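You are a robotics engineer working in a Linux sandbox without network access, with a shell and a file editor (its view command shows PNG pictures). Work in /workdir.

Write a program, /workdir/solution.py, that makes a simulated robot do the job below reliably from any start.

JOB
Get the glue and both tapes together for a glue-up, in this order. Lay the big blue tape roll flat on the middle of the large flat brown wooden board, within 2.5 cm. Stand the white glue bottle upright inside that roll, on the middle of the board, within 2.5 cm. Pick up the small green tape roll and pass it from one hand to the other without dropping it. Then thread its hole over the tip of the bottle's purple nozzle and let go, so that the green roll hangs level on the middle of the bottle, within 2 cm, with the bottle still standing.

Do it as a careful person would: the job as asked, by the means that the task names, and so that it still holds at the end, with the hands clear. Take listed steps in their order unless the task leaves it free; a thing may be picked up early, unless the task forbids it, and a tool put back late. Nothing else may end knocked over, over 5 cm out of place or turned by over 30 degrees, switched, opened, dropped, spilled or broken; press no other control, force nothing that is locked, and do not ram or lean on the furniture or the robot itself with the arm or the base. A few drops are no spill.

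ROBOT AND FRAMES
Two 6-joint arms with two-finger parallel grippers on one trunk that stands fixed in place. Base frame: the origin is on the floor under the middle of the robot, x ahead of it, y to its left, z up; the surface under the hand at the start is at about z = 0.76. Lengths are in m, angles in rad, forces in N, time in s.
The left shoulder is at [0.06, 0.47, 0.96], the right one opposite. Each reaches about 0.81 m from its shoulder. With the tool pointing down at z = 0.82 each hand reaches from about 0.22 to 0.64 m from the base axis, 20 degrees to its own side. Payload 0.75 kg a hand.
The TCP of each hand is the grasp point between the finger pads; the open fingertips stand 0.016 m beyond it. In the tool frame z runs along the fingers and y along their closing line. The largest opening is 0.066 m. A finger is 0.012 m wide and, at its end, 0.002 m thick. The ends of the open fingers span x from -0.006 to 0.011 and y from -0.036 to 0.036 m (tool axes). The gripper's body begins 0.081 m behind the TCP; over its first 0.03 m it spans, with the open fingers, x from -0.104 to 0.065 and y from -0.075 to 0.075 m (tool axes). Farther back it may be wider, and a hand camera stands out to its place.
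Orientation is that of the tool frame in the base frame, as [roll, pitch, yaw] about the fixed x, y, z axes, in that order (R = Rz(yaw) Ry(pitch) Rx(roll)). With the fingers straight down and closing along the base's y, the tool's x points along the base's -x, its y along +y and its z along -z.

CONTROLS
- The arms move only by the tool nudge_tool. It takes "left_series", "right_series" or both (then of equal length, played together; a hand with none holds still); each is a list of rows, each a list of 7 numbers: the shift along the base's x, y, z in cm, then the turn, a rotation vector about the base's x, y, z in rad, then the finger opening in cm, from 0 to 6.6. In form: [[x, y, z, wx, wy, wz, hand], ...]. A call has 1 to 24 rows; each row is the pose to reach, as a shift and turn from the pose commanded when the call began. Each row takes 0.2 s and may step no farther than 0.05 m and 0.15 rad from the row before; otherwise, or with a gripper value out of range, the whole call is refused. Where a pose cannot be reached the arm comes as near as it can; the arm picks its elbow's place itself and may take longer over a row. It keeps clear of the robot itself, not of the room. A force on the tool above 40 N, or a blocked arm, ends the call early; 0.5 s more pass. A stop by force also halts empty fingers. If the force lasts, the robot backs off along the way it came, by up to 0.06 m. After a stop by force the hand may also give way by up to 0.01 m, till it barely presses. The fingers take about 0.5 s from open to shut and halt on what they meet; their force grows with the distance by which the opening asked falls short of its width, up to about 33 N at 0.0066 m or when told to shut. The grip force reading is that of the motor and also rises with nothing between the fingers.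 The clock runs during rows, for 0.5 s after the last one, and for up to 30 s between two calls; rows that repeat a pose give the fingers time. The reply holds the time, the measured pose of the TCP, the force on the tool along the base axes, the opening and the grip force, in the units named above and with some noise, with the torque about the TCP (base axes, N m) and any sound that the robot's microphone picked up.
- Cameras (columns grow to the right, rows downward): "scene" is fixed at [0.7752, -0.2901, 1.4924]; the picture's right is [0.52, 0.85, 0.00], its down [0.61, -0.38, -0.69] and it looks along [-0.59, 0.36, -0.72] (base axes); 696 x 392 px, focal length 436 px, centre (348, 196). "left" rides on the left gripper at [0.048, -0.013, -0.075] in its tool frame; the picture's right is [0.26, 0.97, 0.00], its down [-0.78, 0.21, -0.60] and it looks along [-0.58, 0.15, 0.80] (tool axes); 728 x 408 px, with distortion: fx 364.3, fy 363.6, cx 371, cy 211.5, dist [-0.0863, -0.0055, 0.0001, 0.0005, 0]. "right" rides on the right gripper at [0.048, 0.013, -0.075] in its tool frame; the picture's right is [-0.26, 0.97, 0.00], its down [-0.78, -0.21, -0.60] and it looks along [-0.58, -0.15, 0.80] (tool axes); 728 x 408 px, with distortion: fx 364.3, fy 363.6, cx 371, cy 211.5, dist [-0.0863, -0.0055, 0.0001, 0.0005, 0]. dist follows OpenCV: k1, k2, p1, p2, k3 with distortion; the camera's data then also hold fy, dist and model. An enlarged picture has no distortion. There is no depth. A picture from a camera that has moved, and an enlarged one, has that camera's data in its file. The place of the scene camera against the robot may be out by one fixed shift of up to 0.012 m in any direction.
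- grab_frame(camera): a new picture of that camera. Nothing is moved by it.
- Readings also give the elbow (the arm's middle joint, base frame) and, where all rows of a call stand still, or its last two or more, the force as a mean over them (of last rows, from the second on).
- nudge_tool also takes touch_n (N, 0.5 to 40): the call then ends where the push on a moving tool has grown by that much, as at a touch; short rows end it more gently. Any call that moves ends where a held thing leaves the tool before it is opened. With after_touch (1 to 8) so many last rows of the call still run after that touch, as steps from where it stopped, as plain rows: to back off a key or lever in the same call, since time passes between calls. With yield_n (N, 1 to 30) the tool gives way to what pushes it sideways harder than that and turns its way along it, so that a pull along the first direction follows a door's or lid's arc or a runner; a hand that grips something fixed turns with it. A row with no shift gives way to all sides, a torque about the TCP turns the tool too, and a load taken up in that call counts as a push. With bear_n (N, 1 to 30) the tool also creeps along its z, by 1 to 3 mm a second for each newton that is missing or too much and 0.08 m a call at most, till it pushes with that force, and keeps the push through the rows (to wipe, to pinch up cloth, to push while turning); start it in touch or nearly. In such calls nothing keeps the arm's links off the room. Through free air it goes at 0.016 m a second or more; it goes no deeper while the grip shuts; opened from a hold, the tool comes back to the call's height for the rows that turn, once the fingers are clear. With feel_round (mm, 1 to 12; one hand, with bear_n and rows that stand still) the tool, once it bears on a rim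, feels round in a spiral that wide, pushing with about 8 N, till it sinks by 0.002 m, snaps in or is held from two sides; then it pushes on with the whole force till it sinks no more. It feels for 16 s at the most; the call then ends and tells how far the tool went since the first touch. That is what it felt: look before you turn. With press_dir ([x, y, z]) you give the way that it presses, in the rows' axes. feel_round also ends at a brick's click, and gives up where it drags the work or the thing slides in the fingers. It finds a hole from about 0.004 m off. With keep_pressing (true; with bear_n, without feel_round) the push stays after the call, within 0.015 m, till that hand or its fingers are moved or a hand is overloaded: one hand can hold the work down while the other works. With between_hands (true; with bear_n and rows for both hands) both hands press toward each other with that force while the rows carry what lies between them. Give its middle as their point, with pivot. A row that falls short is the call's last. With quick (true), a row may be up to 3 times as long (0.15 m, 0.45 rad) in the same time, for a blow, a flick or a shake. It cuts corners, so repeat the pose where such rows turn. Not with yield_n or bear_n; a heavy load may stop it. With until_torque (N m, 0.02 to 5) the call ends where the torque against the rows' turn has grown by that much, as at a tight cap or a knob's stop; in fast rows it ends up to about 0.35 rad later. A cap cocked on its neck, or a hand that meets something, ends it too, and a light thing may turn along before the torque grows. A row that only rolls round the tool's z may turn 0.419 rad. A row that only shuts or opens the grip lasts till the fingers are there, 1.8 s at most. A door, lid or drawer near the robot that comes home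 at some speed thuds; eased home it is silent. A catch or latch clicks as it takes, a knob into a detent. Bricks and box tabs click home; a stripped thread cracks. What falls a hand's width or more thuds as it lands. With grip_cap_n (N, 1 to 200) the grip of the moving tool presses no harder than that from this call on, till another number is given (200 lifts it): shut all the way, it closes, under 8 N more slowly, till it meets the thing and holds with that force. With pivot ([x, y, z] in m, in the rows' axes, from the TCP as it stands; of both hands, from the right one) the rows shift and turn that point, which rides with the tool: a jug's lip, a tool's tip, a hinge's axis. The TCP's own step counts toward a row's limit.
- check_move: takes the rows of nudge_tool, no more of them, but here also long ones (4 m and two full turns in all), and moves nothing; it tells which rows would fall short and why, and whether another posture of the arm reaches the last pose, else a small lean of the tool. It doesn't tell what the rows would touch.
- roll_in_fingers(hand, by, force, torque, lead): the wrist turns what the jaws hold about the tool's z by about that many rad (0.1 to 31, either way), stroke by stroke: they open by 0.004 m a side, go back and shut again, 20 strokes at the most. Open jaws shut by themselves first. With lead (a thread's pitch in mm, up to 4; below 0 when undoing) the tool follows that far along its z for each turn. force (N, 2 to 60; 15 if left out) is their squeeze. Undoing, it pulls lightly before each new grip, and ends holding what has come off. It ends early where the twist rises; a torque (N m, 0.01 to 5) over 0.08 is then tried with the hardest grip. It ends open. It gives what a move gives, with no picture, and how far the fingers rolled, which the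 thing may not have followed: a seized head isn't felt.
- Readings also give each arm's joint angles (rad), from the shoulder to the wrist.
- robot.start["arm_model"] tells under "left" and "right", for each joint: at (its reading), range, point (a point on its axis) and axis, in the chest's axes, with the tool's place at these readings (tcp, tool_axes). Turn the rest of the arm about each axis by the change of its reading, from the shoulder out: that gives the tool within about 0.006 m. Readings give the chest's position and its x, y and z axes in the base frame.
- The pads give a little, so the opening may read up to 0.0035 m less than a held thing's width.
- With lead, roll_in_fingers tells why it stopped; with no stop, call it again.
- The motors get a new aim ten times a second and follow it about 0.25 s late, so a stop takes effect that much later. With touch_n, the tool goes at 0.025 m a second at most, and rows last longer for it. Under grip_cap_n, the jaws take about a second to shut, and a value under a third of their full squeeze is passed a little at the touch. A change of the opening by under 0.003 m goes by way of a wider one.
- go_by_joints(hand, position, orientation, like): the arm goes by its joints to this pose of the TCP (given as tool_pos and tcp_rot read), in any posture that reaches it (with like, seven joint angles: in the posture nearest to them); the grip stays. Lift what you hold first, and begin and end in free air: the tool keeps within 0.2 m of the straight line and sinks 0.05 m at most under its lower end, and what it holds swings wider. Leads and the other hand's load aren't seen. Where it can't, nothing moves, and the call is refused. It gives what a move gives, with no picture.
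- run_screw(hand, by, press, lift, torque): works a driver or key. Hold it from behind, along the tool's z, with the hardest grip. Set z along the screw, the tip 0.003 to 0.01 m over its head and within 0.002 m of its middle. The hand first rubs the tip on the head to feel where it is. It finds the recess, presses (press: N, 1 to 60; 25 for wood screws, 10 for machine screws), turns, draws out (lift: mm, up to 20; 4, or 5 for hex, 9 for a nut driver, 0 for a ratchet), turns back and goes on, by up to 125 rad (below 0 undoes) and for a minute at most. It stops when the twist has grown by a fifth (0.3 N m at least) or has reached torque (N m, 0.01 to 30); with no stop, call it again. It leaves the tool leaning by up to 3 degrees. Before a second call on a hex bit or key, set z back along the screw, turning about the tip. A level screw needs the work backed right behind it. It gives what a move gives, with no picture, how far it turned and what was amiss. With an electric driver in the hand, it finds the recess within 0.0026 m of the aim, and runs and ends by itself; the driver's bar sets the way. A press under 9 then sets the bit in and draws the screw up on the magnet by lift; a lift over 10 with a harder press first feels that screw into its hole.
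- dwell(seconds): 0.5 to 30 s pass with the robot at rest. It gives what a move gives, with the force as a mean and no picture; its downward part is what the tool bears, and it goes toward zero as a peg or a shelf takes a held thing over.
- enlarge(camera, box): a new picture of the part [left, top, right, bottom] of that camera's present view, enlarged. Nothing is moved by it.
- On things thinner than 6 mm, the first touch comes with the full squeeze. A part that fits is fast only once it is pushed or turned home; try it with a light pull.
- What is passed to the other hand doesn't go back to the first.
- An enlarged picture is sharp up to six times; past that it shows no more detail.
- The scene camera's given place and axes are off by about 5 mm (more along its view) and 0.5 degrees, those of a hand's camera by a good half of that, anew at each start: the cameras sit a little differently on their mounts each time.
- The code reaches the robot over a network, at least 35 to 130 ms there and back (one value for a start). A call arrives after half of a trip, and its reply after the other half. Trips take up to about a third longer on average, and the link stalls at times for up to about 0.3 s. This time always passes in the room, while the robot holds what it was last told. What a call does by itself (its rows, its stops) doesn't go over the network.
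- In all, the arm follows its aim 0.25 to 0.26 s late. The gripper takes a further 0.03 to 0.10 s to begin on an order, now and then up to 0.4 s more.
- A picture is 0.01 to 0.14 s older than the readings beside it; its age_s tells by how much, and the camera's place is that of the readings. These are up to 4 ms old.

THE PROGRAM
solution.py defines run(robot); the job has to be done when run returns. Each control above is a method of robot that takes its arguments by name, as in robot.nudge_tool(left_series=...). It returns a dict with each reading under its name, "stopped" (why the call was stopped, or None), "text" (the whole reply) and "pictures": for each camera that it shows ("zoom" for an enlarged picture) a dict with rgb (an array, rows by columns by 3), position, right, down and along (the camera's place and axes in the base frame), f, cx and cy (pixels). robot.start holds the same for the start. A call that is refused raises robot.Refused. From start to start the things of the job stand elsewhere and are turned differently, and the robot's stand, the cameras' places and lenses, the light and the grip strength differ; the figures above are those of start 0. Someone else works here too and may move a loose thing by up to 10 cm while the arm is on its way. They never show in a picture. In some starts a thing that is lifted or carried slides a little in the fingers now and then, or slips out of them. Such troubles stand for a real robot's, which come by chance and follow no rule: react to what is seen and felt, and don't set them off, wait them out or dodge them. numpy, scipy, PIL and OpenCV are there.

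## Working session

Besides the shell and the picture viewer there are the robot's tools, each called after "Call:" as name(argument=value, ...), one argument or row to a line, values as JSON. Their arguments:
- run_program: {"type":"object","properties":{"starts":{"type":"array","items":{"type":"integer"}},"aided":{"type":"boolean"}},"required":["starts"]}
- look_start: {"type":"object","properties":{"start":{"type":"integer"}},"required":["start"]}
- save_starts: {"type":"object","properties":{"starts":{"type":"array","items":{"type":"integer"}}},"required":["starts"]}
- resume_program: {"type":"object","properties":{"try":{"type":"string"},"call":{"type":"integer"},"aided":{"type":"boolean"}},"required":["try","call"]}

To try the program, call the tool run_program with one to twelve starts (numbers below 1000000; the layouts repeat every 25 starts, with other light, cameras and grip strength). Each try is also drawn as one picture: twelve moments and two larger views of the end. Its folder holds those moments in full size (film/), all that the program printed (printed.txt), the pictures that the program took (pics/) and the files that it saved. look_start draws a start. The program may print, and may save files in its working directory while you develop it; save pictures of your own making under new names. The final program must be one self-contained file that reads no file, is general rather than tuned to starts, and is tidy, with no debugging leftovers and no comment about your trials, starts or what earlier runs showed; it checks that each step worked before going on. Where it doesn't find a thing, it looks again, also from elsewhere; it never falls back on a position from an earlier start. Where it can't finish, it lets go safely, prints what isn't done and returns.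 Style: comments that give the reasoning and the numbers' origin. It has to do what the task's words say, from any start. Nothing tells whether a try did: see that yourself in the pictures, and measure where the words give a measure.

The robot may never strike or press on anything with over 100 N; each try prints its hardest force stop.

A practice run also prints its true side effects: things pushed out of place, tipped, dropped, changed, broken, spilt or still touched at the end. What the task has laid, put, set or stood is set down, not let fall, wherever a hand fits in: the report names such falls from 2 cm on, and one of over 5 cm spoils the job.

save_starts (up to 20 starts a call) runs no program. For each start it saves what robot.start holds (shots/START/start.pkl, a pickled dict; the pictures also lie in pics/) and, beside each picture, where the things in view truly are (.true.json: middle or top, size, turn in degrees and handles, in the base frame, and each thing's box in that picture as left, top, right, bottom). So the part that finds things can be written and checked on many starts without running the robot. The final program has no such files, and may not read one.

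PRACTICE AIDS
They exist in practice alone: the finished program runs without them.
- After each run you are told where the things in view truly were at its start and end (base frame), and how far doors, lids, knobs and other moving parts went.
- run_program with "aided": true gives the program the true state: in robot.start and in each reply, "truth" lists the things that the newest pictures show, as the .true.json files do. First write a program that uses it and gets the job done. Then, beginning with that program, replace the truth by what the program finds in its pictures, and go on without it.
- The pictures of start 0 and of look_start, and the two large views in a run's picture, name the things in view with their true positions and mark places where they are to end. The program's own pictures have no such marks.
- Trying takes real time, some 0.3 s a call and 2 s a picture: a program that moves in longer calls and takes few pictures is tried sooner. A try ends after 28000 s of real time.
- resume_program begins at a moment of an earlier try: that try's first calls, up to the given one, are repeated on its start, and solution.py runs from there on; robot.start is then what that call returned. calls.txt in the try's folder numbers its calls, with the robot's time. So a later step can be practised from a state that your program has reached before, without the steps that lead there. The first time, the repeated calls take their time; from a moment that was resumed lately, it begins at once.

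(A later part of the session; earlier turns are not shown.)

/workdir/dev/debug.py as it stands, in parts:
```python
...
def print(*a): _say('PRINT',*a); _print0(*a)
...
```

Call:
run_program(
  starts=[100,101,103,104,105,106,108,109,110,111,112,113],
  aided=true,
)

```text
start 100: the program ran to its end; ended at 277 s after 272 calls; force stops 0; side effects: none; picture: runs/021_start100/film.png
truly, at the start (base frame, m): masking tape middle [0.265, 0.043, 0.772], turned -7.0 degrees; walnut offcut middle [0.461, -0.036, 0.77], turned -94.0 degrees; glue bottle middle [0.433, 0.114, 0.847], turned 59.0 degrees; insulating tape middle [0.239, -0.222, 0.769], turned -41.0 degrees; bench brush middle [0.518, 0.269, 0.783], turned -90.0 degrees; pencil middle [0.595, 0.255, 0.764], turned -81.0 degrees; polishing cloth middle [0.516, -0.27, 0.768], its own corners [[0.455, -0.14, 0.761], [0.534, -0.291, 0.761], [0.558, -0.399, 0.761], [0.654, -0.259, 0.761]], 70% lying open
truly, at the end (base frame, m): masking tape middle [0.462, -0.036, 0.792], turned -46.0 degrees; walnut offcut middle [0.461, -0.036, 0.77], turned -94.0 degrees; glue bottle middle [0.463, -0.037, 0.867], turned 75.0 degrees; insulating tape middle [0.464, -0.037, 0.91], turned -129.0 degrees; polishing cloth middle [0.516, -0.27, 0.768], its own corners [[0.455, -0.14, 0.761], [0.534, -0.291, 0.761], [0.558, -0.399, 0.761], [0.654, -0.259, 0.761]], 70% lying open; red test probe middle [0.675, -0.005, 0.765], turned -90.0 degrees; bench brush middle [0.518, 0.269, 0.783], turned -90.0 degrees; pencil middle [0.595, 0.255, 0.764], turned -81.0 degrees; black test probe middle [0.675, 0.145, 0.765], turned -90.0 degrees; guitar end jack plug middle [0.65, -0.23, 0.767],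 turned 179.0 degrees
plan ['blue', 'lift', 0.8]
Trying again: the right arm stopped: the held thing left the tool
The job is done.
looks 57 calls 272 real 507

start 101: the program ran to its end; ended at 285 s after 274 calls; force stops 0; side effects: none; picture: runs/021_start101/film.png
truly, at the start (base frame, m): masking tape middle [0.291, -0.036, 0.772], turned -114.0 degrees; walnut offcut middle [0.542, -0.026, 0.77], turned 83.0 degrees; glue bottle middle [0.437, 0.079, 0.847], turned -8.0 degrees; insulating tape middle [0.324, -0.263, 0.769], turned 5.0 degrees; polishing cloth middle [0.516, -0.27, 0.768], its own corners [[0.456, -0.14, 0.761], [0.534, -0.291, 0.761], [0.559, -0.399, 0.761], [0.654, -0.259, 0.761]], 70% lying open; bench brush middle [0.518, 0.269, 0.783], turned -90.0 degrees; pencil middle [0.595, 0.255, 0.764], turned -81.0 degrees; guitar end jack plug middle [0.65, -0.229, 0.767], turned 179.0 degrees
truly, at the end (base frame, m): masking tape middle [0.543, -0.025, 0.792], turned 114.0 degrees; walnut offcut middle [0.542, -0.026, 0.77], turned 83.0 degrees; glue bottle middle [0.543, -0.024, 0.867], turned 0.0 degrees; insulating tape middle [0.543, -0.023, 0.91], turned -93.0 degrees; pencil middle [0.595, 0.255, 0.764], turned -81.0 degrees; black test probe middle [0.675, 0.145, 0.765], turned -90.0 degrees; bench brush middle [0.518, 0.269, 0.783], turned -90.0 degrees; red test probe middle [0.675, -0.005, 0.765], turned -90.0 degrees; maple test block middle [0.61, 0.4, 0.795], turned -78.0 degrees; guitar end jack plug middle [0.65, -0.229, 0.767], turned 179.0 degrees; polishing cloth middle [0.516, -0.27, 0.768], its own corners [[0.456, -0.14, 0.761], [0.534, -0.291, 0.761], [0.559, -0.399, 0.761],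 [0.654, -0.259, 0.761]], 70% lying open; meter dial middle [0.892, 0.07, 0.799], turned to 0.0 degrees (shut 0.0, open 110.0); amp end jack plug middle [0.72, -0.23, 0.767], turned 178.0 degrees; wiping cloth middle [0.765, 0.395, 0.761], its own corners [[0.691, 0.49, 0.761], [0.67, 0.321, 0.761], [0.839, 0.3, 0.761], [0.86, 0.469, 0.761]], 100% lying open; multimeter middle [0.91, 0.07, 0.777], turned -90.0 degrees; black test lead middle [0.902, 0.189, 0.762]
truly, parts that move: meter dial turns from 0 (shut) to 110 (open) degrees: 0 at the start, 0 to 0 on the way, 0 at the end
plan ['blue', 'carry', 0.5]
Trying again: the right arm stopped: the held thing left the tool
The job is done.
looks 68 calls 274 real 524

start 103: the program ran to its end; ended at 244 s after 252 calls; force stops 0; side effects: none; picture: runs/021_start103/film.png
truly, at the start (base frame, m): masking tape middle [0.328, 0.019, 0.772], turned 46.0 degrees; walnut offcut middle [0.56, -0.022, 0.77], turned 75.0 degrees; glue bottle middle [0.4, 0.162, 0.847], turned 102.0 degrees; insulating tape middle [0.338, -0.363, 0.769], turned -149.0 degrees
truly, at the end (base frame, m): masking tape middle [0.56, -0.021, 0.792], turned 59.0 degrees; walnut offcut middle [0.56, -0.022, 0.77], turned 75.0 degrees; glue bottle middle [0.561, -0.02, 0.867], turned 75.0 degrees; insulating tape middle [0.561, -0.02, 0.91], turned 169.0 degrees; bench brush middle [0.568, 0.219, 0.783], turned -90.0 degrees; pencil middle [0.645, 0.205, 0.764], turned -81.0 degrees; red test probe middle [0.725, -0.055, 0.765], turned -90.0 degrees; black test probe middle [0.725, 0.095, 0.765], turned -90.0 degrees; polishing cloth middle [0.566, -0.32, 0.768], its own corners [[0.506, -0.19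, 0.761], [0.584, -0.341, 0.761], [0.609, -0.449, 0.761], [0.704, -0.309, 0.761]], 70% lying open; guitar end jack plug middle [0.7, -0.279, 0.767], turned 179.0 degrees; maple test block middle [0.66, 0.35, 0.795], turned -78.0 degrees
truly, parts that move: meter dial turns from 0 (shut) to 110 (open) degrees: 0 at the start, 0 to 0 on the way, 0 at the end
plan ['bottle', 'lift', 0.3]
Trying again: the right arm stopped: the held thing left the tool
The job is done.
looks 56 calls 252 real 468

start 104: the program ran to its end; ended at 347 s after 352 calls; force stops 0; side effects: insulating tape doesn't lie flat; picture: runs/021_start104/film.png
truly, at the start (base frame, m): masking tape middle [0.254, -0.081, 0.772], turned -180.0 degrees; walnut offcut middle [0.484, -0.036, 0.77], turned 175.0 degrees; glue bottle middle [0.447, 0.123, 0.847], turned -88.0 degrees; insulating tape middle [0.339, -0.217, 0.769], turned -34.0 degrees; polishing cloth middle [0.516, -0.27, 0.768], its own corners [[0.455, -0.14, 0.761], [0.534, -0.291, 0.761], [0.558, -0.399, 0.761], [0.654, -0.259, 0.761]], 70% lying open; bench brush middle [0.518, 0.269, 0.783], turned -90.0 degrees; pencil middle [0.595, 0.255, 0.764], turned -81.0 degrees; guitar end jack plug middle [0.65, -0.23, 0.767], turned 179.0 degrees
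truly, at the end (base frame, m): masking tape middle [0.485, -0.035, 0.792], turned -95.0 degrees; walnut offcut middle [0.484, -0.036, 0.77], turned 175.0 degrees; glue bottle middle [0.485, -0.037, 0.867], turned 77.0 degrees; insulating tape middle [0.484, -0.036, 0.91], turned -94.0 degrees; polishing cloth middle [0.516, -0.27, 0.768], its own corners [[0.455, -0.14, 0.761], [0.534, -0.291, 0.761], [0.558, -0.399, 0.761], [0.654, -0.259, 0.761]], 70% lying open; red test probe middle [0.675, -0.005, 0.765], turned -90.0 degrees; bench brush middle [0.518, 0.269, 0.783], turned -90.0 degrees; pencil middle [0.595, 0.255, 0.764], turned -81.0 degrees; black test probe middle [0.675, 0.145, 0.765], turned -90.0 degrees; guitar end jack plug middle [0.65, -0.23, 0.767], turned 179.0 degrees; amp end jack plug middle [0.72, -0.23, 0.767], turned 178.0 degrees
truly, parts that move: meter dial turns from 0 (shut) to 110 (open) degrees: 0 at the start, 0 to 0 on the way, 0 at the end
plan ['bottle', 'lift', 1.0]
Trying again: the left arm stopped: the held thing left the tool
Trying again: the glue bottle is not where it was
Trying again: the glue bottle is not where it was
Trying again: no free arm can bring the green roll to its place
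Trying again: no free arm can bring the green roll to its place
Trying again: no free arm can bring the green roll to its place
Trying again: no free arm can bring the green roll to its place
Trying again: no free arm can bring the green roll to its place
Trying again: no free arm can bring the green roll to its place
Trying again: no free arm can bring the green roll to its place
Trying again: no free arm can bring the green roll to its place
Not done: the green roll does not hang level on the bottle.
looks 79 calls 352 real 608

start 105: the program ran to its end; ended at 984 s after 1679 calls; force stops 0; side effects: glue tipped; glue was dropped, not set down; picture: runs/021_start105/film.png
truly, at the start (base frame, m): masking tape middle [0.33, -0.03, 0.772], turned -90.0 degrees; walnut offcut middle [0.504, 0.024, 0.77], turned 120.0 degrees; glue bottle middle [0.266, 0.092, 0.847], turned -126.0 degrees; insulating tape middle [0.343, -0.148, 0.769], turned 88.0 degrees; bench brush middle [0.518, 0.269, 0.783], turned -90.0 degrees; polishing cloth middle [0.516, -0.27, 0.768], its own corners [[0.455, -0.14, 0.761], [0.534, -0.291, 0.761], [0.558, -0.399, 0.761], [0.654, -0.259, 0.761]], 70% lying open; pencil middle [0.595, 0.255, 0.764], turned -81.0 degrees
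truly, at the end (base frame, m): masking tape middle [0.505, 0.025, 0.792], turned -35.0 degrees; walnut offcut middle [0.504, 0.024, 0.77], turned 120.0 degrees; glue bottle middle [0.253, -0.012, 0.792], turned -42.0 degrees; insulating tape middle [0.343, -0.148, 0.769], turned 88.0 degrees
truly, parts that move: guitar volume knob turns from 0 (shut) to 270 (open) degrees: 270 at the start, 270 to 270 on the way, 270 at the end; inner tone knob turns from 0 (shut) to 270 (open) degrees: 135 at the start, 135 to 135 on the way, 135 at the end; outer tone knob turns from 0 (shut) to 270 (open) degrees: 270 at the start, 270 to 270 on the way, 270 at the end
plan ['bottle', 'carry', 0.4]
Trying again: the right arm stopped: the held thing left the tool
Trying again: the glue bottle is not found
Trying again: the glue bottle is not found
Trying again: the glue bottle is not found
Trying again: the glue bottle is not found
Trying again: the glue bottle is not found
Trying again: the glue bottle is not found
Trying again: the glue bottle is not found
Trying again: the glue bottle is not found
Trying again: the glue bottle is not found
Trying again: the glue bottle is not found
Trying again: the glue bottle is not found
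Trying again: the glue bottle is not found
Not done: the glue bottle does not stand inside the blue roll; the green roll does not hang level on the bottle.
looks 688 calls 1679 real 1975

start 106: the program ran to its end; ended at 333 s after 312 calls; force stops 0; side effects: none; picture: runs/021_start106/film.png
truly, at the start (base frame, m): masking tape middle [0.306, -0.019, 0.772], turned -18.0 degrees; walnut offcut middle [0.483, -0.079, 0.77], turned -167.0 degrees; glue bottle middle [0.448, 0.087, 0.847], turned 77.0 degrees; insulating tape middle [0.32, -0.17, 0.769], turned -13.0 degrees; bench brush middle [0.518, 0.169, 0.783], turned -90.0 degrees; pencil middle [0.595, 0.155, 0.764], turned -81.0 degrees
truly, at the end (base frame, m): masking tape middle [0.484, -0.078, 0.792], turned -48.0 degrees; walnut offcut middle [0.483, -0.079, 0.77], turned -167.0 degrees; glue bottle middle [0.485, -0.077, 0.867], turned 60.0 degrees; insulating tape middle [0.485, -0.078, 0.91], turned -80.0 degrees; bench brush middle [0.518, 0.169, 0.783], turned -90.0 degrees; pencil middle [0.595, 0.155, 0.764], turned -81.0 degrees; black test probe middle [0.675, 0.045, 0.765], turned -90.0 degrees; red test probe middle [0.675, -0.105, 0.765], turned -90.0 degrees; maple test block middle [0.61, 0.3, 0.795], turned -78.0 degrees; polishing cloth middle [0.516, -0.37, 0.768], its own corners [[0.456, -0.24, 0.761], [0.534, -0.391, 0.761], [0.559, -0.499, 0.761], [0.654, -0.359, 0.761]], 70% lying open; guitar end jack plug middle [0.65, -0.329, 0.767], turned 179.0 degrees
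truly, parts that move: meter dial turns from 0 (shut) to 110 (open) degrees: 0 at the start, 0 to 0 on the way, 0 at the end
plan ['giver', 'lift', 1.0]
Trying again: something has moved
Trying again: the right arm stopped: the held thing left the tool
The job is done.
looks 76 calls 312 real 593

start 108: the program ran to its end; ended at 308 s after 287 calls; force stops 0; side effects: none; picture: runs/021_start108/film.png
truly, at the start (base frame, m): masking tape middle [0.296, 0.015, 0.772], turned -155.0 degrees; walnut offcut middle [0.516, 0.091, 0.77], turned 8.0 degrees; glue bottle middle [0.297, 0.196, 0.847], turned -24.0 degrees; insulating tape middle [0.259, -0.181, 0.769], turned 124.0 degrees; bench brush middle [0.518, 0.319, 0.783], turned -90.0 degrees; maple test block middle [0.61, 0.45, 0.795], turned -78.0 degrees; polishing cloth middle [0.516, -0.22, 0.768], its own corners [[0.456, -0.09, 0.761], [0.534, -0.241, 0.761], [0.559, -0.349, 0.761], [0.654, -0.209, 0.761]], 70% lying open; pencil middle [0.595, 0.305, 0.764], turned -81.0 degrees
truly, at the end (base frame, m): masking tape middle [0.515, 0.09, 0.792], turned -107.0 degrees; walnut offcut middle [0.516, 0.091, 0.77], turned 8.0 degrees; glue bottle middle [0.516, 0.088, 0.867], turned 30.0 degrees; insulating tape middle [0.516, 0.088, 0.91], turned -34.0 degrees; bench brush middle [0.518, 0.319, 0.783], turned -90.0 degrees; pencil middle [0.595, 0.305, 0.764], turned -81.0 degrees; black test probe middle [0.675, 0.195, 0.765], turned -90.0 degrees; red test probe middle [0.675, 0.045, 0.765], turned -90.0 degrees; maple test block middle [0.61, 0.45, 0.795], turned -78.0 degrees; wiping cloth middle [0.765, 0.445, 0.761], its own corners [[0.691, 0.54, 0.761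], [0.67, 0.371, 0.761], [0.839, 0.35, 0.761], [0.86, 0.519, 0.761]], 100% lying open; guitar end jack plug middle [0.65, -0.179, 0.767], turned 179.0 degrees; polishing cloth middle [0.516, -0.22, 0.768], its own corners [[0.456, -0.09, 0.761], [0.534, -0.241, 0.761], [0.559, -0.349, 0.761], [0.654, -0.209, 0.761]], 70% lying open
truly, parts that move: guitar volume knob turns from 0 (shut) to 270 (open) degrees: 270 at the start, 270 to 270 on the way, 270 at the end; inner tone knob turns from 0 (shut) to 270 (open) degrees: 135 at the start, 135 to 135 on the way, 135 at the end; pickup selector switch turns from -28 (shut) to 28 (open) degrees: 28 at the start, 28 to 28 on the way, 28 at the end; outer tone knob turns from 0 (shut) to 270 (open) degrees: 270 at the start, 270 to 270 on the way, 270 at the end; meter dial turns from 0 (shut) to 110 (open) degrees: 0 at the start, 0 to 0 on the way, 0 at the end
plan ['giver', 'carry', 0.8]
Trying again: the right arm stopped: the held thing left the tool
The job is done.
looks 64 calls 287 real 519

start 109: the program ran to its end; ended at 273 s after 271 calls; force stops 0; side effects: none; picture: runs/021_start109/film.png
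truly, at the start (base frame, m): masking tape middle [0.256, 0.082, 0.772], turned -159.0 degrees; walnut offcut middle [0.465, -0.047, 0.77], turned 81.0 degrees; glue bottle middle [0.368, 0.121, 0.847], turned -95.0 degrees; insulating tape middle [0.332, -0.282, 0.769], turned 145.0 degrees; bench brush middle [0.518, 0.269, 0.783], turned -90.0 degrees; polishing cloth middle [0.516, -0.27, 0.768], its own corners [[0.456, -0.14, 0.761], [0.534, -0.291, 0.761], [0.559, -0.399, 0.761], [0.654, -0.259, 0.761]], 70% lying open; pencil middle [0.595, 0.255, 0.764], turned -81.0 degrees
truly, at the end (base frame, m): masking tape middle [0.466, -0.046, 0.792], turned 142.0 degrees; walnut offcut middle [0.465, -0.047, 0.77], turned 81.0 degrees; glue bottle middle [0.467, -0.044, 0.867], turned -120.0 degrees; insulating tape middle [0.467, -0.045, 0.91], turned 74.0 degrees; red test probe middle [0.675, -0.005, 0.765], turned -90.0 degrees; polishing cloth middle [0.516, -0.27, 0.768], its own corners [[0.456, -0.14, 0.761], [0.534, -0.291, 0.761], [0.559, -0.399, 0.761], [0.654, -0.259, 0.761]], 70% lying open; guitar end jack plug middle [0.65, -0.229, 0.767], turned 179.0 degrees; black test probe middle [0.675, 0.145, 0.765], turned -90.0 degrees; bench brush middle [0.518, 0.269, 0.783], turned -90.0 degrees; pencil middle [0.595, 0.255, 0.764], turned -81.0 degrees; amp end jack plug middle [0.72, -0.23, 0.767], turned 178.0 degrees
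plan ['taker', 'carry', 0.3]
Trying again: the left arm stopped: the held thing left the tool
The job is done.
looks 56 calls 271 real 486

start 110: the program ran to its end; ended at 277 s after 247 calls; force stops 0; side effects: insulating tape was dropped, not set down; picture: runs/021_start110/film.png
truly, at the start (base frame, m): masking tape middle [0.303, 0.0, 0.772], turned 94.0 degrees; walnut offcut middle [0.5, -0.031, 0.77], turned -43.0 degrees; glue bottle middle [0.405, 0.151, 0.847], turned -48.0 degrees; insulating tape middle [0.309, -0.235, 0.769], turned -96.0 degrees; bench brush middle [0.518, 0.269, 0.783], turned -90.0 degrees; pencil middle [0.595, 0.255, 0.764], turned -81.0 degrees; maple test block middle [0.61, 0.4, 0.795], turned -78.0 degrees; polishing cloth middle [0.516, -0.27, 0.768], its own corners [[0.455, -0.14, 0.761], [0.534, -0.291, 0.761], [0.558, -0.399, 0.761], [0.654, -0.259, 0.761]], 70% lying open; black test probe middle [0.675, 0.145, 0.765], turned -90.0 degrees
truly, at the end (base frame, m): masking tape middle [0.5, -0.032, 0.792], turned 76.0 degrees; walnut offcut middle [0.5, -0.031, 0.77], turned -43.0 degrees; glue bottle middle [0.5, -0.034, 0.867], turned -105.0 degrees; insulating tape middle [0.451, -0.102, 0.769], turned -58.0 degrees; polishing cloth middle [0.516, -0.27, 0.768], its own corners [[0.455, -0.14, 0.761], [0.534, -0.291, 0.761], [0.558, -0.399, 0.761], [0.654, -0.259, 0.761]], 70% lying open; red test probe middle [0.675, -0.005, 0.765], turned -90.0 degrees; guitar end jack plug middle [0.65, -0.23, 0.767], turned 179.0 degrees; black test probe middle [0.675, 0.145, 0.765], turned -90.0 degrees; amp end jack plug middle [0.72, -0.23, 0.767], turned 178.0 degrees; pencil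 middle [0.595, 0.255, 0.764], turned -81.0 degrees; bench brush middle [0.518, 0.269, 0.783], turned -90.0 degrees
truly, parts that move: meter dial turns from 0 (shut) to 110 (open) degrees: 0 at the start, 0 to 0 on the way, 0 at the end
plan ['taker', 'carry', 0.8]
Trying again: the left arm stopped: the held thing left the tool
Trying again: no free arm can bring the green roll to its place
Trying again: no free arm can bring the green roll to its place
Trying again: no free arm can bring the green roll to its place
Trying again: no free arm can bring the green roll to its place
Trying again: no free arm can bring the green roll to its place
Trying again: no free arm can bring the green roll to its place
Trying again: no free arm can bring the green roll to its place
Trying again: no free arm can bring the green roll to its place
Trying again: no free arm can bring the green roll to its place
Trying again: no free arm can bring the green roll to its place
Trying again: no free arm can bring the green roll to its place
Not done: the green roll does not hang level on the bottle.
looks 50 calls 247 real 472

start 111: the program ran to its end; ended at 917 s after 1352 calls; force stops 0; side effects: insulating tape doesn't lie flat; picture: runs/021_start111/film.png
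truly, at the start (base frame, m): masking tape middle [0.3, 0.006, 0.772], turned 71.0 degrees; walnut offcut middle [0.501, 0.009, 0.77], turned -12.0 degrees; glue bottle middle [0.456, 0.119, 0.847], turned -30.0 degrees; insulating tape middle [0.355, -0.179, 0.769], turned -110.0 degrees; bench brush middle [0.518, 0.319, 0.783], turned -90.0 degrees; polishing cloth middle [0.516, -0.22, 0.768], its own corners [[0.455, -0.09, 0.761], [0.534, -0.241, 0.761], [0.559, -0.349, 0.761], [0.654, -0.209, 0.761]], 70% lying open; pencil middle [0.595, 0.305, 0.764], turned -81.0 degrees
truly, at the end (base frame, m): masking tape middle [0.5, 0.009, 0.792], turned 118.0 degrees; walnut offcut middle [0.501, 0.009, 0.77], turned -12.0 degrees; glue bottle middle [0.5, 0.008, 0.867], turned -90.0 degrees; insulating tape middle [0.513, 0.008, 0.945], turned -152.0 degrees; guitar neck middle [0.539, -0.457, 0.787], turned -90.0 degrees; polishing cloth middle [0.516, -0.22, 0.768], its own corners [[0.455, -0.09, 0.761], [0.534, -0.241, 0.761], [0.559, -0.349, 0.761], [0.654, -0.209, 0.761]], 70% lying open
truly, parts that move: guitar volume knob turns from 0 (shut) to 270 (open) degrees: 270 at the start, 270 to 270 on the way, 270 at the end; inner tone knob turns from 0 (shut) to 270 (open) degrees: 135 at the start, 135 to 135 on the way, 135 at the end; outer tone knob turns from 0 (shut) to 270 (open) degrees: 270 at the start, 270 to 270 on the way, 270 at the end
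plan ['taker', 'hover', 1.0]
Trying again: something has moved
Trying again: the left arm stopped: the held thing left the tool
Trying again: the green roll is not found
Trying again: the green roll is not found
Trying again: the green roll is not found
Trying again: the green roll is not found
Trying again: the green roll is not found
Trying again: the green roll is not found
Trying again: the green roll is not found
Trying again: the green roll is not found
Trying again: the green roll is not found
Trying again: the green roll is not found
Not done: the green roll does not hang level on the bottle.
looks 822 calls 1352 real 1537

start 112: the program ran to its end; ended at 218 s after 236 calls; force stops 0; side effects: none; picture: runs/021_start112/film.png
truly, at the start (base frame, m): masking tape middle [0.308, -0.059, 0.772], turned 89.0 degrees; walnut offcut middle [0.471, -0.097, 0.77], turned -73.0 degrees; glue bottle middle [0.41, 0.118, 0.847], turned -98.0 degrees; insulating tape middle [0.315, -0.272, 0.769], turned 59.0 degrees; bench brush middle [0.518, 0.169, 0.783], turned -90.0 degrees; polishing cloth middle [0.516, -0.37, 0.768], its own corners [[0.456, -0.24, 0.761], [0.534, -0.391, 0.761], [0.559, -0.499, 0.761], [0.654, -0.359, 0.761]], 70% lying open
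truly, at the end (base frame, m): masking tape middle [0.471, -0.097, 0.792], turned 75.0 degrees; walnut offcut middle [0.471, -0.097, 0.77], turned -73.0 degrees; glue bottle middle [0.472, -0.097, 0.867], turned -119.0 degrees; insulating tape middle [0.472, -0.098, 0.91], turned 17.0 degrees; bench brush middle [0.518, 0.169, 0.783], turned -90.0 degrees; pencil middle [0.595, 0.155, 0.764], turned -81.0 degrees; red test probe middle [0.675, -0.105, 0.765], turned -90.0 degrees; black test probe middle [0.675, 0.045, 0.765], turned -90.0 degrees; polishing cloth middle [0.516, -0.37, 0.768], its own corners [[0.456, -0.24, 0.761], [0.534, -0.391, 0.761], [0.559, -0.499, 0.761], [0.654, -0.359, 0.761]], 70% lying open; maple test block middle [0.61, 0.3, 0.795], turned -78.0 degrees; guitar end jack plug middle [0.65, -0.329, 0.767], turned 179.0 degrees
truly, parts that move: meter dial turns from 0 (shut) to 110 (open) degrees: 0 at the start, 0 to 0 on the way, 0 at the end
plan ['bottle', 'carryS', 1.0]
The job is done.
looks 52 calls 236 real 444

start 113: the program ran to its end; ended at 240 s after 222 calls; force stops 0; side effects: none; picture: runs/021_start113/film.png
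truly, at the start (base frame, m): masking tape middle [0.297, -0.152, 0.772], turned -15.0 degrees; walnut offcut middle [0.473, -0.099, 0.77], turned -112.0 degrees; glue bottle middle [0.382, 0.078, 0.847], turned -154.0 degrees; insulating tape middle [0.373, -0.344, 0.769], turned -33.0 degrees; bench brush middle [0.518, 0.169, 0.783], turned -90.0 degrees; polishing cloth middle [0.516, -0.37, 0.768], its own corners [[0.456, -0.24, 0.761], [0.534, -0.391, 0.761], [0.559, -0.499, 0.761], [0.654, -0.359, 0.761]], 70% lying open; pencil middle [0.595, 0.155, 0.764], turned -81.0 degrees; maple test block middle [0.61, 0.3, 0.795], turned -78.0 degrees; guitar end jack plug middle [0.65, -0.329, 0.767], turned 179.0 degrees
truly, at the end (base frame, m): masking tape middle [0.473, -0.099, 0.792], turned -32.0 degrees; walnut offcut middle [0.473, -0.099, 0.77], turned -112.0 degrees; glue bottle middle [0.473, -0.1, 0.867], turned -120.0 degrees; insulating tape middle [0.474, -0.101, 0.91], turned -95.0 degrees; bench brush middle [0.518, 0.169, 0.783], turned -90.0 degrees; pencil middle [0.595, 0.155, 0.764], turned -81.0 degrees; red test probe middle [0.675, -0.105, 0.765], turned -90.0 degrees; black test probe middle [0.675, 0.045, 0.765], turned -90.0 degrees; polishing cloth middle [0.516, -0.37, 0.768], its own corners [[0.456, -0.24, 0.761], [0.534, -0.391, 0.761], [0.559, -0.499, 0.761], [0.654, -0.359, 0.761]], 70% lying open; guitar end jack plug middle [0.65, -0.329, 0.767], turned 179.0 degrees; maple test block middle [0.61, 0.3, 0.795], turned -78.0 degrees
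truly, parts that move: meter dial turns from 0 (shut) to 110 (open) degrees: 0 at the start, 0 to 0 on the way, 0 at the end
plan ['blue', 'carryS', 1.0]
The job is done.
looks 48 calls 222 real 439
```

```bash
cd /workdir; python3 dev/summ.py 21 | cut -c1-420; python3 - <<'EOF'
import cv2,numpy as np,glob
ims=[]
for s in (104,105,110,111):
    f=sorted(glob.glob('runs/021_start%d/film/*'%s)); print(f[-2:]) if s==104 else 0
    im=cv2.imread(f[-2]); ims.append(cv2.resize(im,(800,int(800*im.shape[0]/im.shape[1]))))
cv2.imwrite('dev/t.png',np.vstack([np.hstack(ims[:2]),np.hstack(ims[2:])]))
EOF
```

```text
021_start100 n=57 Rblu0 7:drop at z 43 mm 7:!the right arm stopped: the held thing left the tool 8:search blue c46 Rblu0 Lbot60 24:miss6 Rgre0 Lgre89 57:The job is done. || lean 2.2/2   seat[  0.1  -0.8 119.8] tip[-0.1 -2.3]
021_start101 n=68 Rblu30 5:corr7/3.8 9:drop at z 67 mm 9:!the right arm stopped: the held thing left the tool 10:search blue c54 Rblu21 Rbot45 27:miss7 Rgre0 Lgre90 49:doubt left 49:doubt right 52:doubt left 52:doubt right 55:doubt left 55:doubt right 58:doubt left 58:doubt right 66:doubt right 68:The job is done. || lean 1.7/2   seat[  0.    0.8 120.2] tip[0.1 1.7]
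021_start103 n=56 Rblu30 5:doubt right Rbot60 20:drop at z 10 mm 20:!the right arm stopped: the held thing left the tool 20:search bottle c96 Rgre0 Lgre89 56:The job is done. || lean 0.0/0   seat[  0.2  -0.1 120.1] tip[0.3 0.1]
021_start104 n=79 Rblu15 Lbot60 19:drop at z 50 mm 19:!the left arm stopped: the held thing left the tool 20:search bottle c100 Lbot15 29:search bottle c133 32:!the glue bottle is not where it was 32:search bottle c145 36:search bottle c157 40:search bottle c173 43:!the glue bottle is not where it was Rgre0 Lgre90 72:!no free arm can bring the green roll to its place 73:!no free arm can bring the green roll to its pl
021_start105 n=634 Lblu15 Rbot45 18:miss9 20:drop at z 89 mm 20:!the right arm stopped: the held thing left the tool 21:search bottle c105 21:search bottle c124 21:search bottle c146 21:search bottle c167 21:search bottle c189 21:search bottle c211 21:!the glue bottle is not found 21:doubt right 77:search bottle c234 77:search bottle c256 77:search bottle c281 77:search bottle c302 77:search bottle c323 77:search bot
021_start106 n=76 Rblu15 5:corr11/2.2 5:search blue c29 8:!something has moved Rblu15 Rbot45 23:miss8 Rgre0 38:drop at z 55 mm 38:!the right arm stopped: the held thing left the tool 39:search green c188 Rgre0 Lgre90 53:doubt left 53:doubt right 56:doubt left 56:doubt right 59:doubt left 59:doubt right 62:doubt left 62:doubt right 65:doubt left 65:doubt right 76:The job is done. || lean 0.8/1   seat[  0.   -0.3 120. 
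021_start108 n=64 Lblu15 Lbot60 Rgre0 32:drop at z 156 mm 32:!the right arm stopped: the held thing left the tool 32:doubt right 34:search green c157 Rgre0 39:doubt left 39:doubt right Lgre90 64:The job is done. || lean 0.8/1   seat[ -0.1  -0.1 120.2] tip[-0.7 -0.5]
021_start109 n=56 Rblu15 Rbot45 19:miss10 Rgre0 Lgre89 39:drop at z 212 mm 39:!the left arm stopped: the held thing left the tool 40:search green c198 Lgre45 56:The job is done. || lean 0.2/180   seat[  0.   -0.4 120. ] tip[ 0.  -0.4]
021_start110 n=50 Rblu15 Lbot60 Rgre0 Lgre90 38:drop at z 214 mm 38:!the left arm stopped: the held thing left the tool 39:search green c193 39:!no free arm can bring the green roll to its place 41:!no free arm can bring the green roll to its place 42:!no free arm can bring the green roll to its place 43:!no free arm can bring the green roll to its place 44:!no free arm can bring the green roll to its place 45:!no fr
021_start111 n=746 Rblu30 5:search blue c30 8:!something has moved Lblu15 Lbot45 23:miss6 Rgre0 Lgre90 48:drop at z 212 mm 48:!the left arm stopped: the held thing left the tool 49:search green c243 49:search green c265 49:search green c285 49:search green c309 49:search green c327 49:search green c343 49:!the green roll is not found 130:search green c364 130:search green c383 130:search green c401 130:search green c
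021_start112 n=52 Rblu15 Rbot45 18:miss11 20:slide Rgre0 Lgre89 52:The job is done. || lean 1.0/1   seat[ -0.4  -0.3 120.1] tip[-1.1 -0. ]
021_start113 n=48 Rblu15 9:slide Lbot60 18:miss6 Rgre0 Lgre89 48:The job is done. || lean 2.0/2   seat[ -0.1  -0.6 120. ] tip[ 0.1 -2.1]
['runs/021_start104/film/10_295s.png', 'runs/021_start104/film/11_347s.png']
```

View /workdir/dev/t.png

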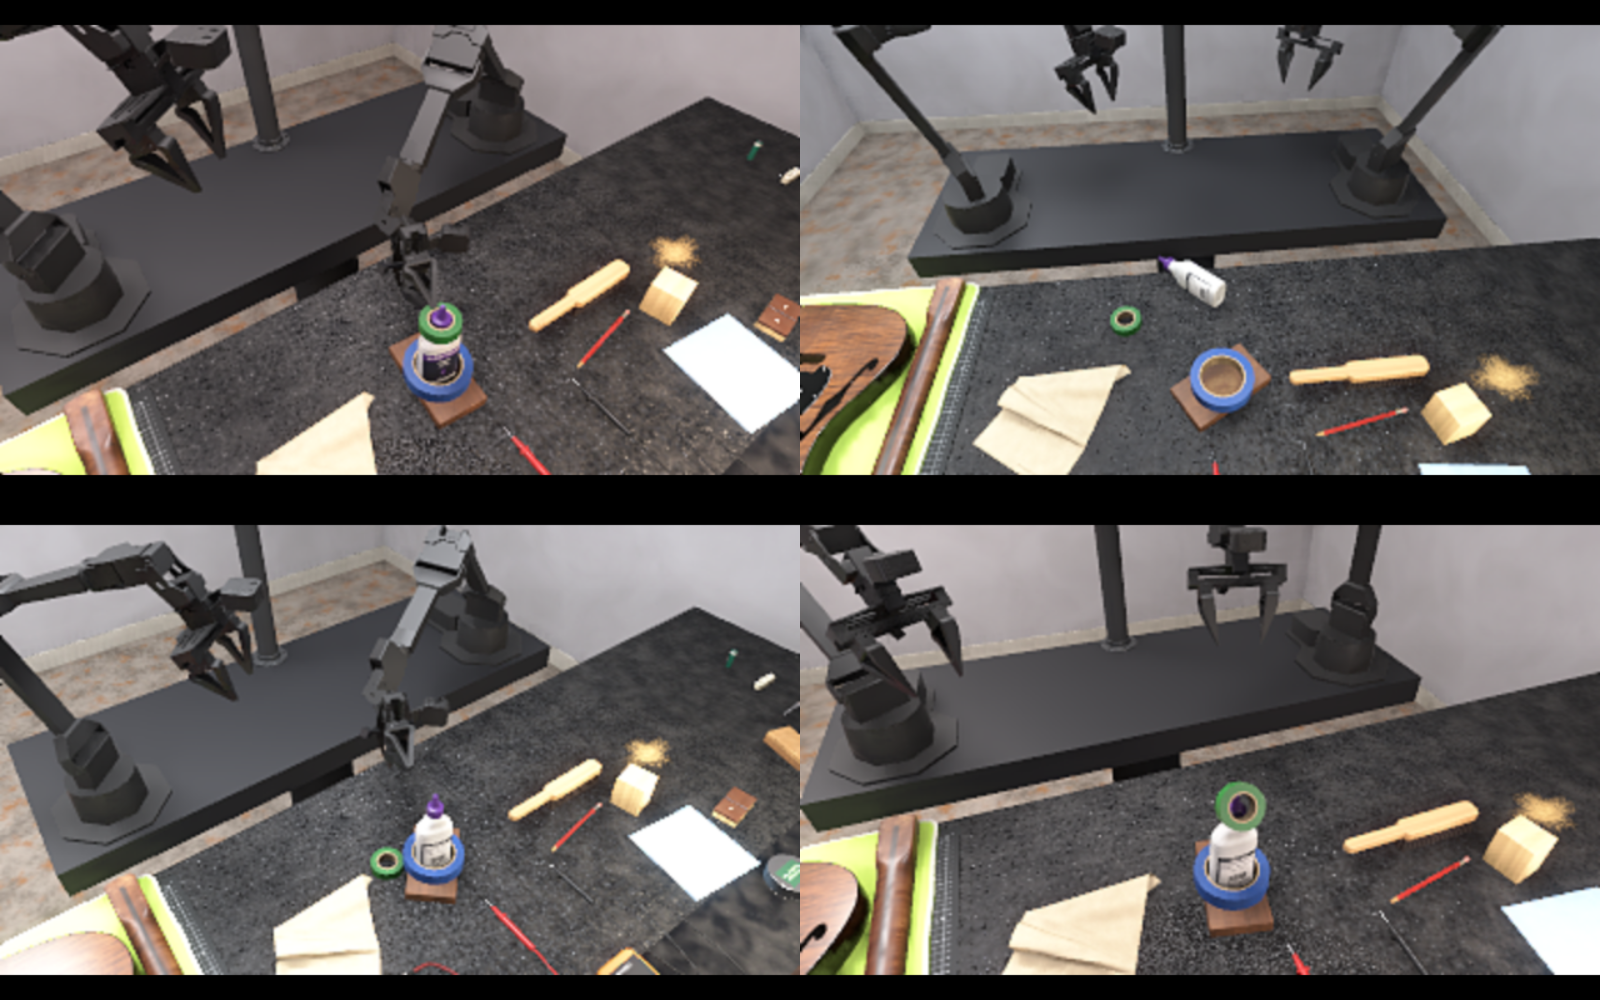

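```bash
cd /workdir; sed -n '/drop at/,/^take right green/p' runs/021_start104/trace.txt | cut -c1-215; grep -A3 "^let_go left green" runs/021_start104/trace.txt | cut -c1-230;  grep -B3 "^let_go left green" runs/021_start104/trace.txt | cut -c1-230
```

```text
PRINT drop at z 50 mm
PRINT Trying again: the left arm stopped: the held thing left the tool
  look 20 c97 t95 s.blu=254/257 s.gre=139/151 s.boa=97/103 r.blu=239/241 r.gre=87/88 r.boa=89/101 | blu[0. 0. 1.] lean 0.1/0 | r[ 0.2  0.1  0.   0.3 -0.2  0.1] | 
search bottle c100
watch right c111
   anchor right [-3. -2.  0.  1.  0. -3.] bias [-4. -2.  3.  5. -1. -4.]
take left bottle tilt 15 q[1.14, 0.15, 1.98, -0.3, 0.89, 1.17] c113
   anchor left [-0. -1.  0.  4.  0. -4.] bias [0. 0. 0. 0. 0. 0.]
  look 27 c120 t114 s.bot=90/132 l.bot=204/234 r.bot=98/127 | bot[ 0.9  1.6 -0.2] lean 90.2/90 | l[ 0.8 -0.9  0.9 -0.7 -0.3 -0.1] r[-0.  -0.1 -0.5 -0.5  0.3 -0. ] | 
  look 28 c124 t118 s.bot=97/132 l.bot=201/232 r.bot=84/116 | bot[ 1.   1.7 -0.2] lean 90.2/90 |  | 
  look 29 c128 t121 s.bot=93/131 l.bot=192/221 r.bot=25/48 | bot[ 1.1  1.7 -0.2] lean 90.2/90 |  | 
   glide miss [ 0.4  2.4 -3.8  3.9  6.6  7.6]
search bottle c133
  look 32 c139 t126 s.bot=9/152 l.bot=36/189 r.bot=1/68 | bot[ 3.6  2.5 18.7] lean 89.8/66 |  | grip[  2.   4. 138.] w28.7
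PRINT Trying again: the glue bottle is not where it was
search bottle c145
  look 36 c154 t136 s.blu=146/156 s.gre=50/81 s.boa=83/93 s.bot=14/51 l.boa=43/53 l.bot=32/111 r.blu=161/168 r.gre=129/134 r.boa=86/101 r.bot=0/7 | blu[-30.6   2.  -44.3] lean 0.0/0 | l[ 0.5 -0.5  0.6 -0.2 -0.2 -0.1
set_down left bottle c154
search bottle c157
  look 40 c166 t136 s.blu=142/157 s.gre=49/81 s.boa=86/93 s.bot=14/53 l.boa=43/54 l.bot=30/115 r.blu=162/170 r.gre=132/134 r.boa=89/102 r.bot=0/13 | blu[-31.1   1.5 -43.1] lean 0.0/0 | l[ 0.4 -0.3  0.5 -0.2 -0.3 -0.
   anchor left [-0. -6. -5.  0.  1. -4.] bias [ 0. -4. -4. -4.  2. -1.]
search bottle c173
  look 43 c179 t157 s.bot=33/120 l.bot=37/108 r.bot=19/128 | bot[-16.6  -7.9   1.9] lean 0.4/20 |  | grip[  2.   4. 138.] w28.1
PRINT Trying again: the glue bottle is not where it was
  look 44 c185 t167 s.blu=151/169 s.gre=73/94 s.boa=97/104 s.bot=36/81 l.blu=84/84 l.boa=7/10 l.bot=56/102 r.blu=93/114 r.gre=90/92 r.boa=56/70 r.bot=1/43 | blu[ 9.3 -2.1  2.6] lean 0.0/0 | l[-1.1  4.1 -2.3  0.6  0.
set_down left bottle c185
  look 45 c188 t167 s.blu=153/157 s.gre=75/94 s.boa=98/104 s.bot=79/87 l.blu=101/101 l.boa=20/25 l.bot=82/92 r.blu=97/114 r.gre=89/93 r.boa=60/70 r.bot=20/42 | blu[ 0.5 -0.5  0.3] lean 0.0/0 | l[ 2.   0.9  1.5 -0.2 
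   anchor left [-0. -3. -3.  2.  1. -3.] bias [  0.  -9.   2. -12.  -1.   1.]
  look 46 c193 t174 s.blu=182/184 s.bot=116/121 l.blu=59/66 l.bot=89/92 r.blu=166/176 r.bot=48/82 | bot[-0.4  0.4 -0.2] lean 0.4/1 | l[-0.6 -1.3 -1.4  0.1  0.1  0.2] | grip[  0.   2. 141.] w28.3
   glide miss [-0.7 -0.6 -2.6  3.6 -0.6 -0.8]
  look 47 c197 t177 s.blu=181/184 s.bot=121/122 l.blu=57/64 l.bot=89/92 r.blu=170/176 r.bot=51/82 | bot[-0.6 -0.1 -0.3] lean 0.2/1 |  | grip[  0.   2. 141.] w28.3
  look 48 c201 t180 s.blu=185/187 s.bot=120/124 l.blu=58/65 l.bot=89/93 r.blu=174/180 r.bot=60/83 | bot[-0.1 -0.1 -0.6] lean 0.1/0 |  | grip[  0.   2. 141.] w28.3
  look 49 c205 t183 s.blu=189/193 s.bot=115/120 l.blu=63/66 l.bot=92/94 r.blu=183/186 r.bot=48/56 | bot[-0.2  0.  -0.1] lean 0.1/0 |  | grip[  0.   2. 141.] w28.3
   glide miss [-0.   0.2  2.1 -1.6 -4.3  2.1]
  look 50 c209 t187 s.blu=191/194 s.bot=105/113 l.blu=63/67 l.bot=90/92 r.blu=186/188 r.bot=40/52 | bot[ 0.  -0.1 -0.8] lean 0.2/0 |  | grip[  0.   2. 141.] w28.3
   glide miss [ 0.6 -1.1  3.4 -4.9  0.4 -0.9]
  look 51 c213 t190 s.blu=191/194 s.bot=101/111 l.blu=62/65 l.bot=91/93 r.blu=185/188 r.bot=40/51 | bot[-0.6 -0.2 -0.6] lean 0.3/0 |  | grip[  0.   2. 141.] w28.3
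let_go left bottle q[1.05, 0.8, 1.07, -0.99, 0.75, -1.78] c213
  look 52 c218 t197 s.blu=191/195 s.bot=128/140 l.blu=124/131 l.bot=197/201 r.blu=185/188 r.bot=99/109 | bot[0.2 0.4 0.5] lean 0.2/0 |  | 
  look 53 c221 t197 s.blu=175/179 s.gre=121/128 s.boa=89/95 s.bot=106/115 l.blu=85/93 l.boa=63/64 l.bot=118/129 r.blu=126/135 r.gre=90/91 r.boa=89/102 r.bot=70/74 | blu[-0.1 -0.4 -0.5] lean 0.2/0 |  | 
watch left c221
   anchor left [ 2. -1.  0.  0.  3.  0.] bias [0. 0. 0. 0. 0. 0.]
take right green tilt 0 q[0.65, 0.23, 1.91, 0.01, 1.01, 0.01] c225
let_go left green q[1.14, 0.86, 1.43, 1.05, -1.06, 0.86] c307
  look 71 c312 t307 s.gre=184/189 s.bot=88/100 l.gre=81/84 l.bot=98/159 r.gre=149/153 r.bot=67/74 | gre[-0.6 -0.4 -0.5] lean 6.5/7 |  |  seat[  0.3   1.7 120. ] tip[0.7 6.4]
  look 72 c315 t307 s.blu=173/178 s.gre=130/133 s.boa=87/91 s.bot=66/79 l.blu=155/173 l.gre=59/61 l.boa=72/76 l.bot=82/127 r.blu=185/187 r.gre=119/122 r.boa=94/109 r.bot=57/63 | blu[-0.2 -0.4 -0.4] lean 0.1/0 |  | 
PRINT Trying again: no free arm can bring the green roll to its place
  look 68 c299 t292 s.gre=184/192 s.bot=88/98 l.gre=62/63 l.bot=99/106 r.gre=143/145 r.bot=61/64 | gre[-0.8 -0.8 -0.9] lean 0.2/0 |  | grip[-27. -24.  10.] w18.1 seat[ -0.9   0.5 132.6] tip[-0.1  0.1]
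  look 69 c303 t295 s.gre=181/189 s.bot=81/101 l.gre=63/63 l.bot=103/116 r.gre=139/140 r.bot=58/69 | gre[-0.2 -0.1 -1.1] lean 0.1/0 |  | grip[-27. -24.  10.] w18.1 seat[ -1.   -0.1 125.4] tip[0.1 0.1]
  look 70 c307 t299 s.gre=175/184 s.bot=89/104 l.gre=59/61 l.bot=105/124 r.gre=128/130 r.bot=63/73 | gre[-0.4  0.4  0.4] lean 0.3/1 |  | grip[-27. -24.  10.] w18.1 seat[  0.3   0.4 119.9] tip[0.3 0. ]
let_go left green q[1.14, 0.86, 1.43, 1.05, -1.06, 0.86] c307
```

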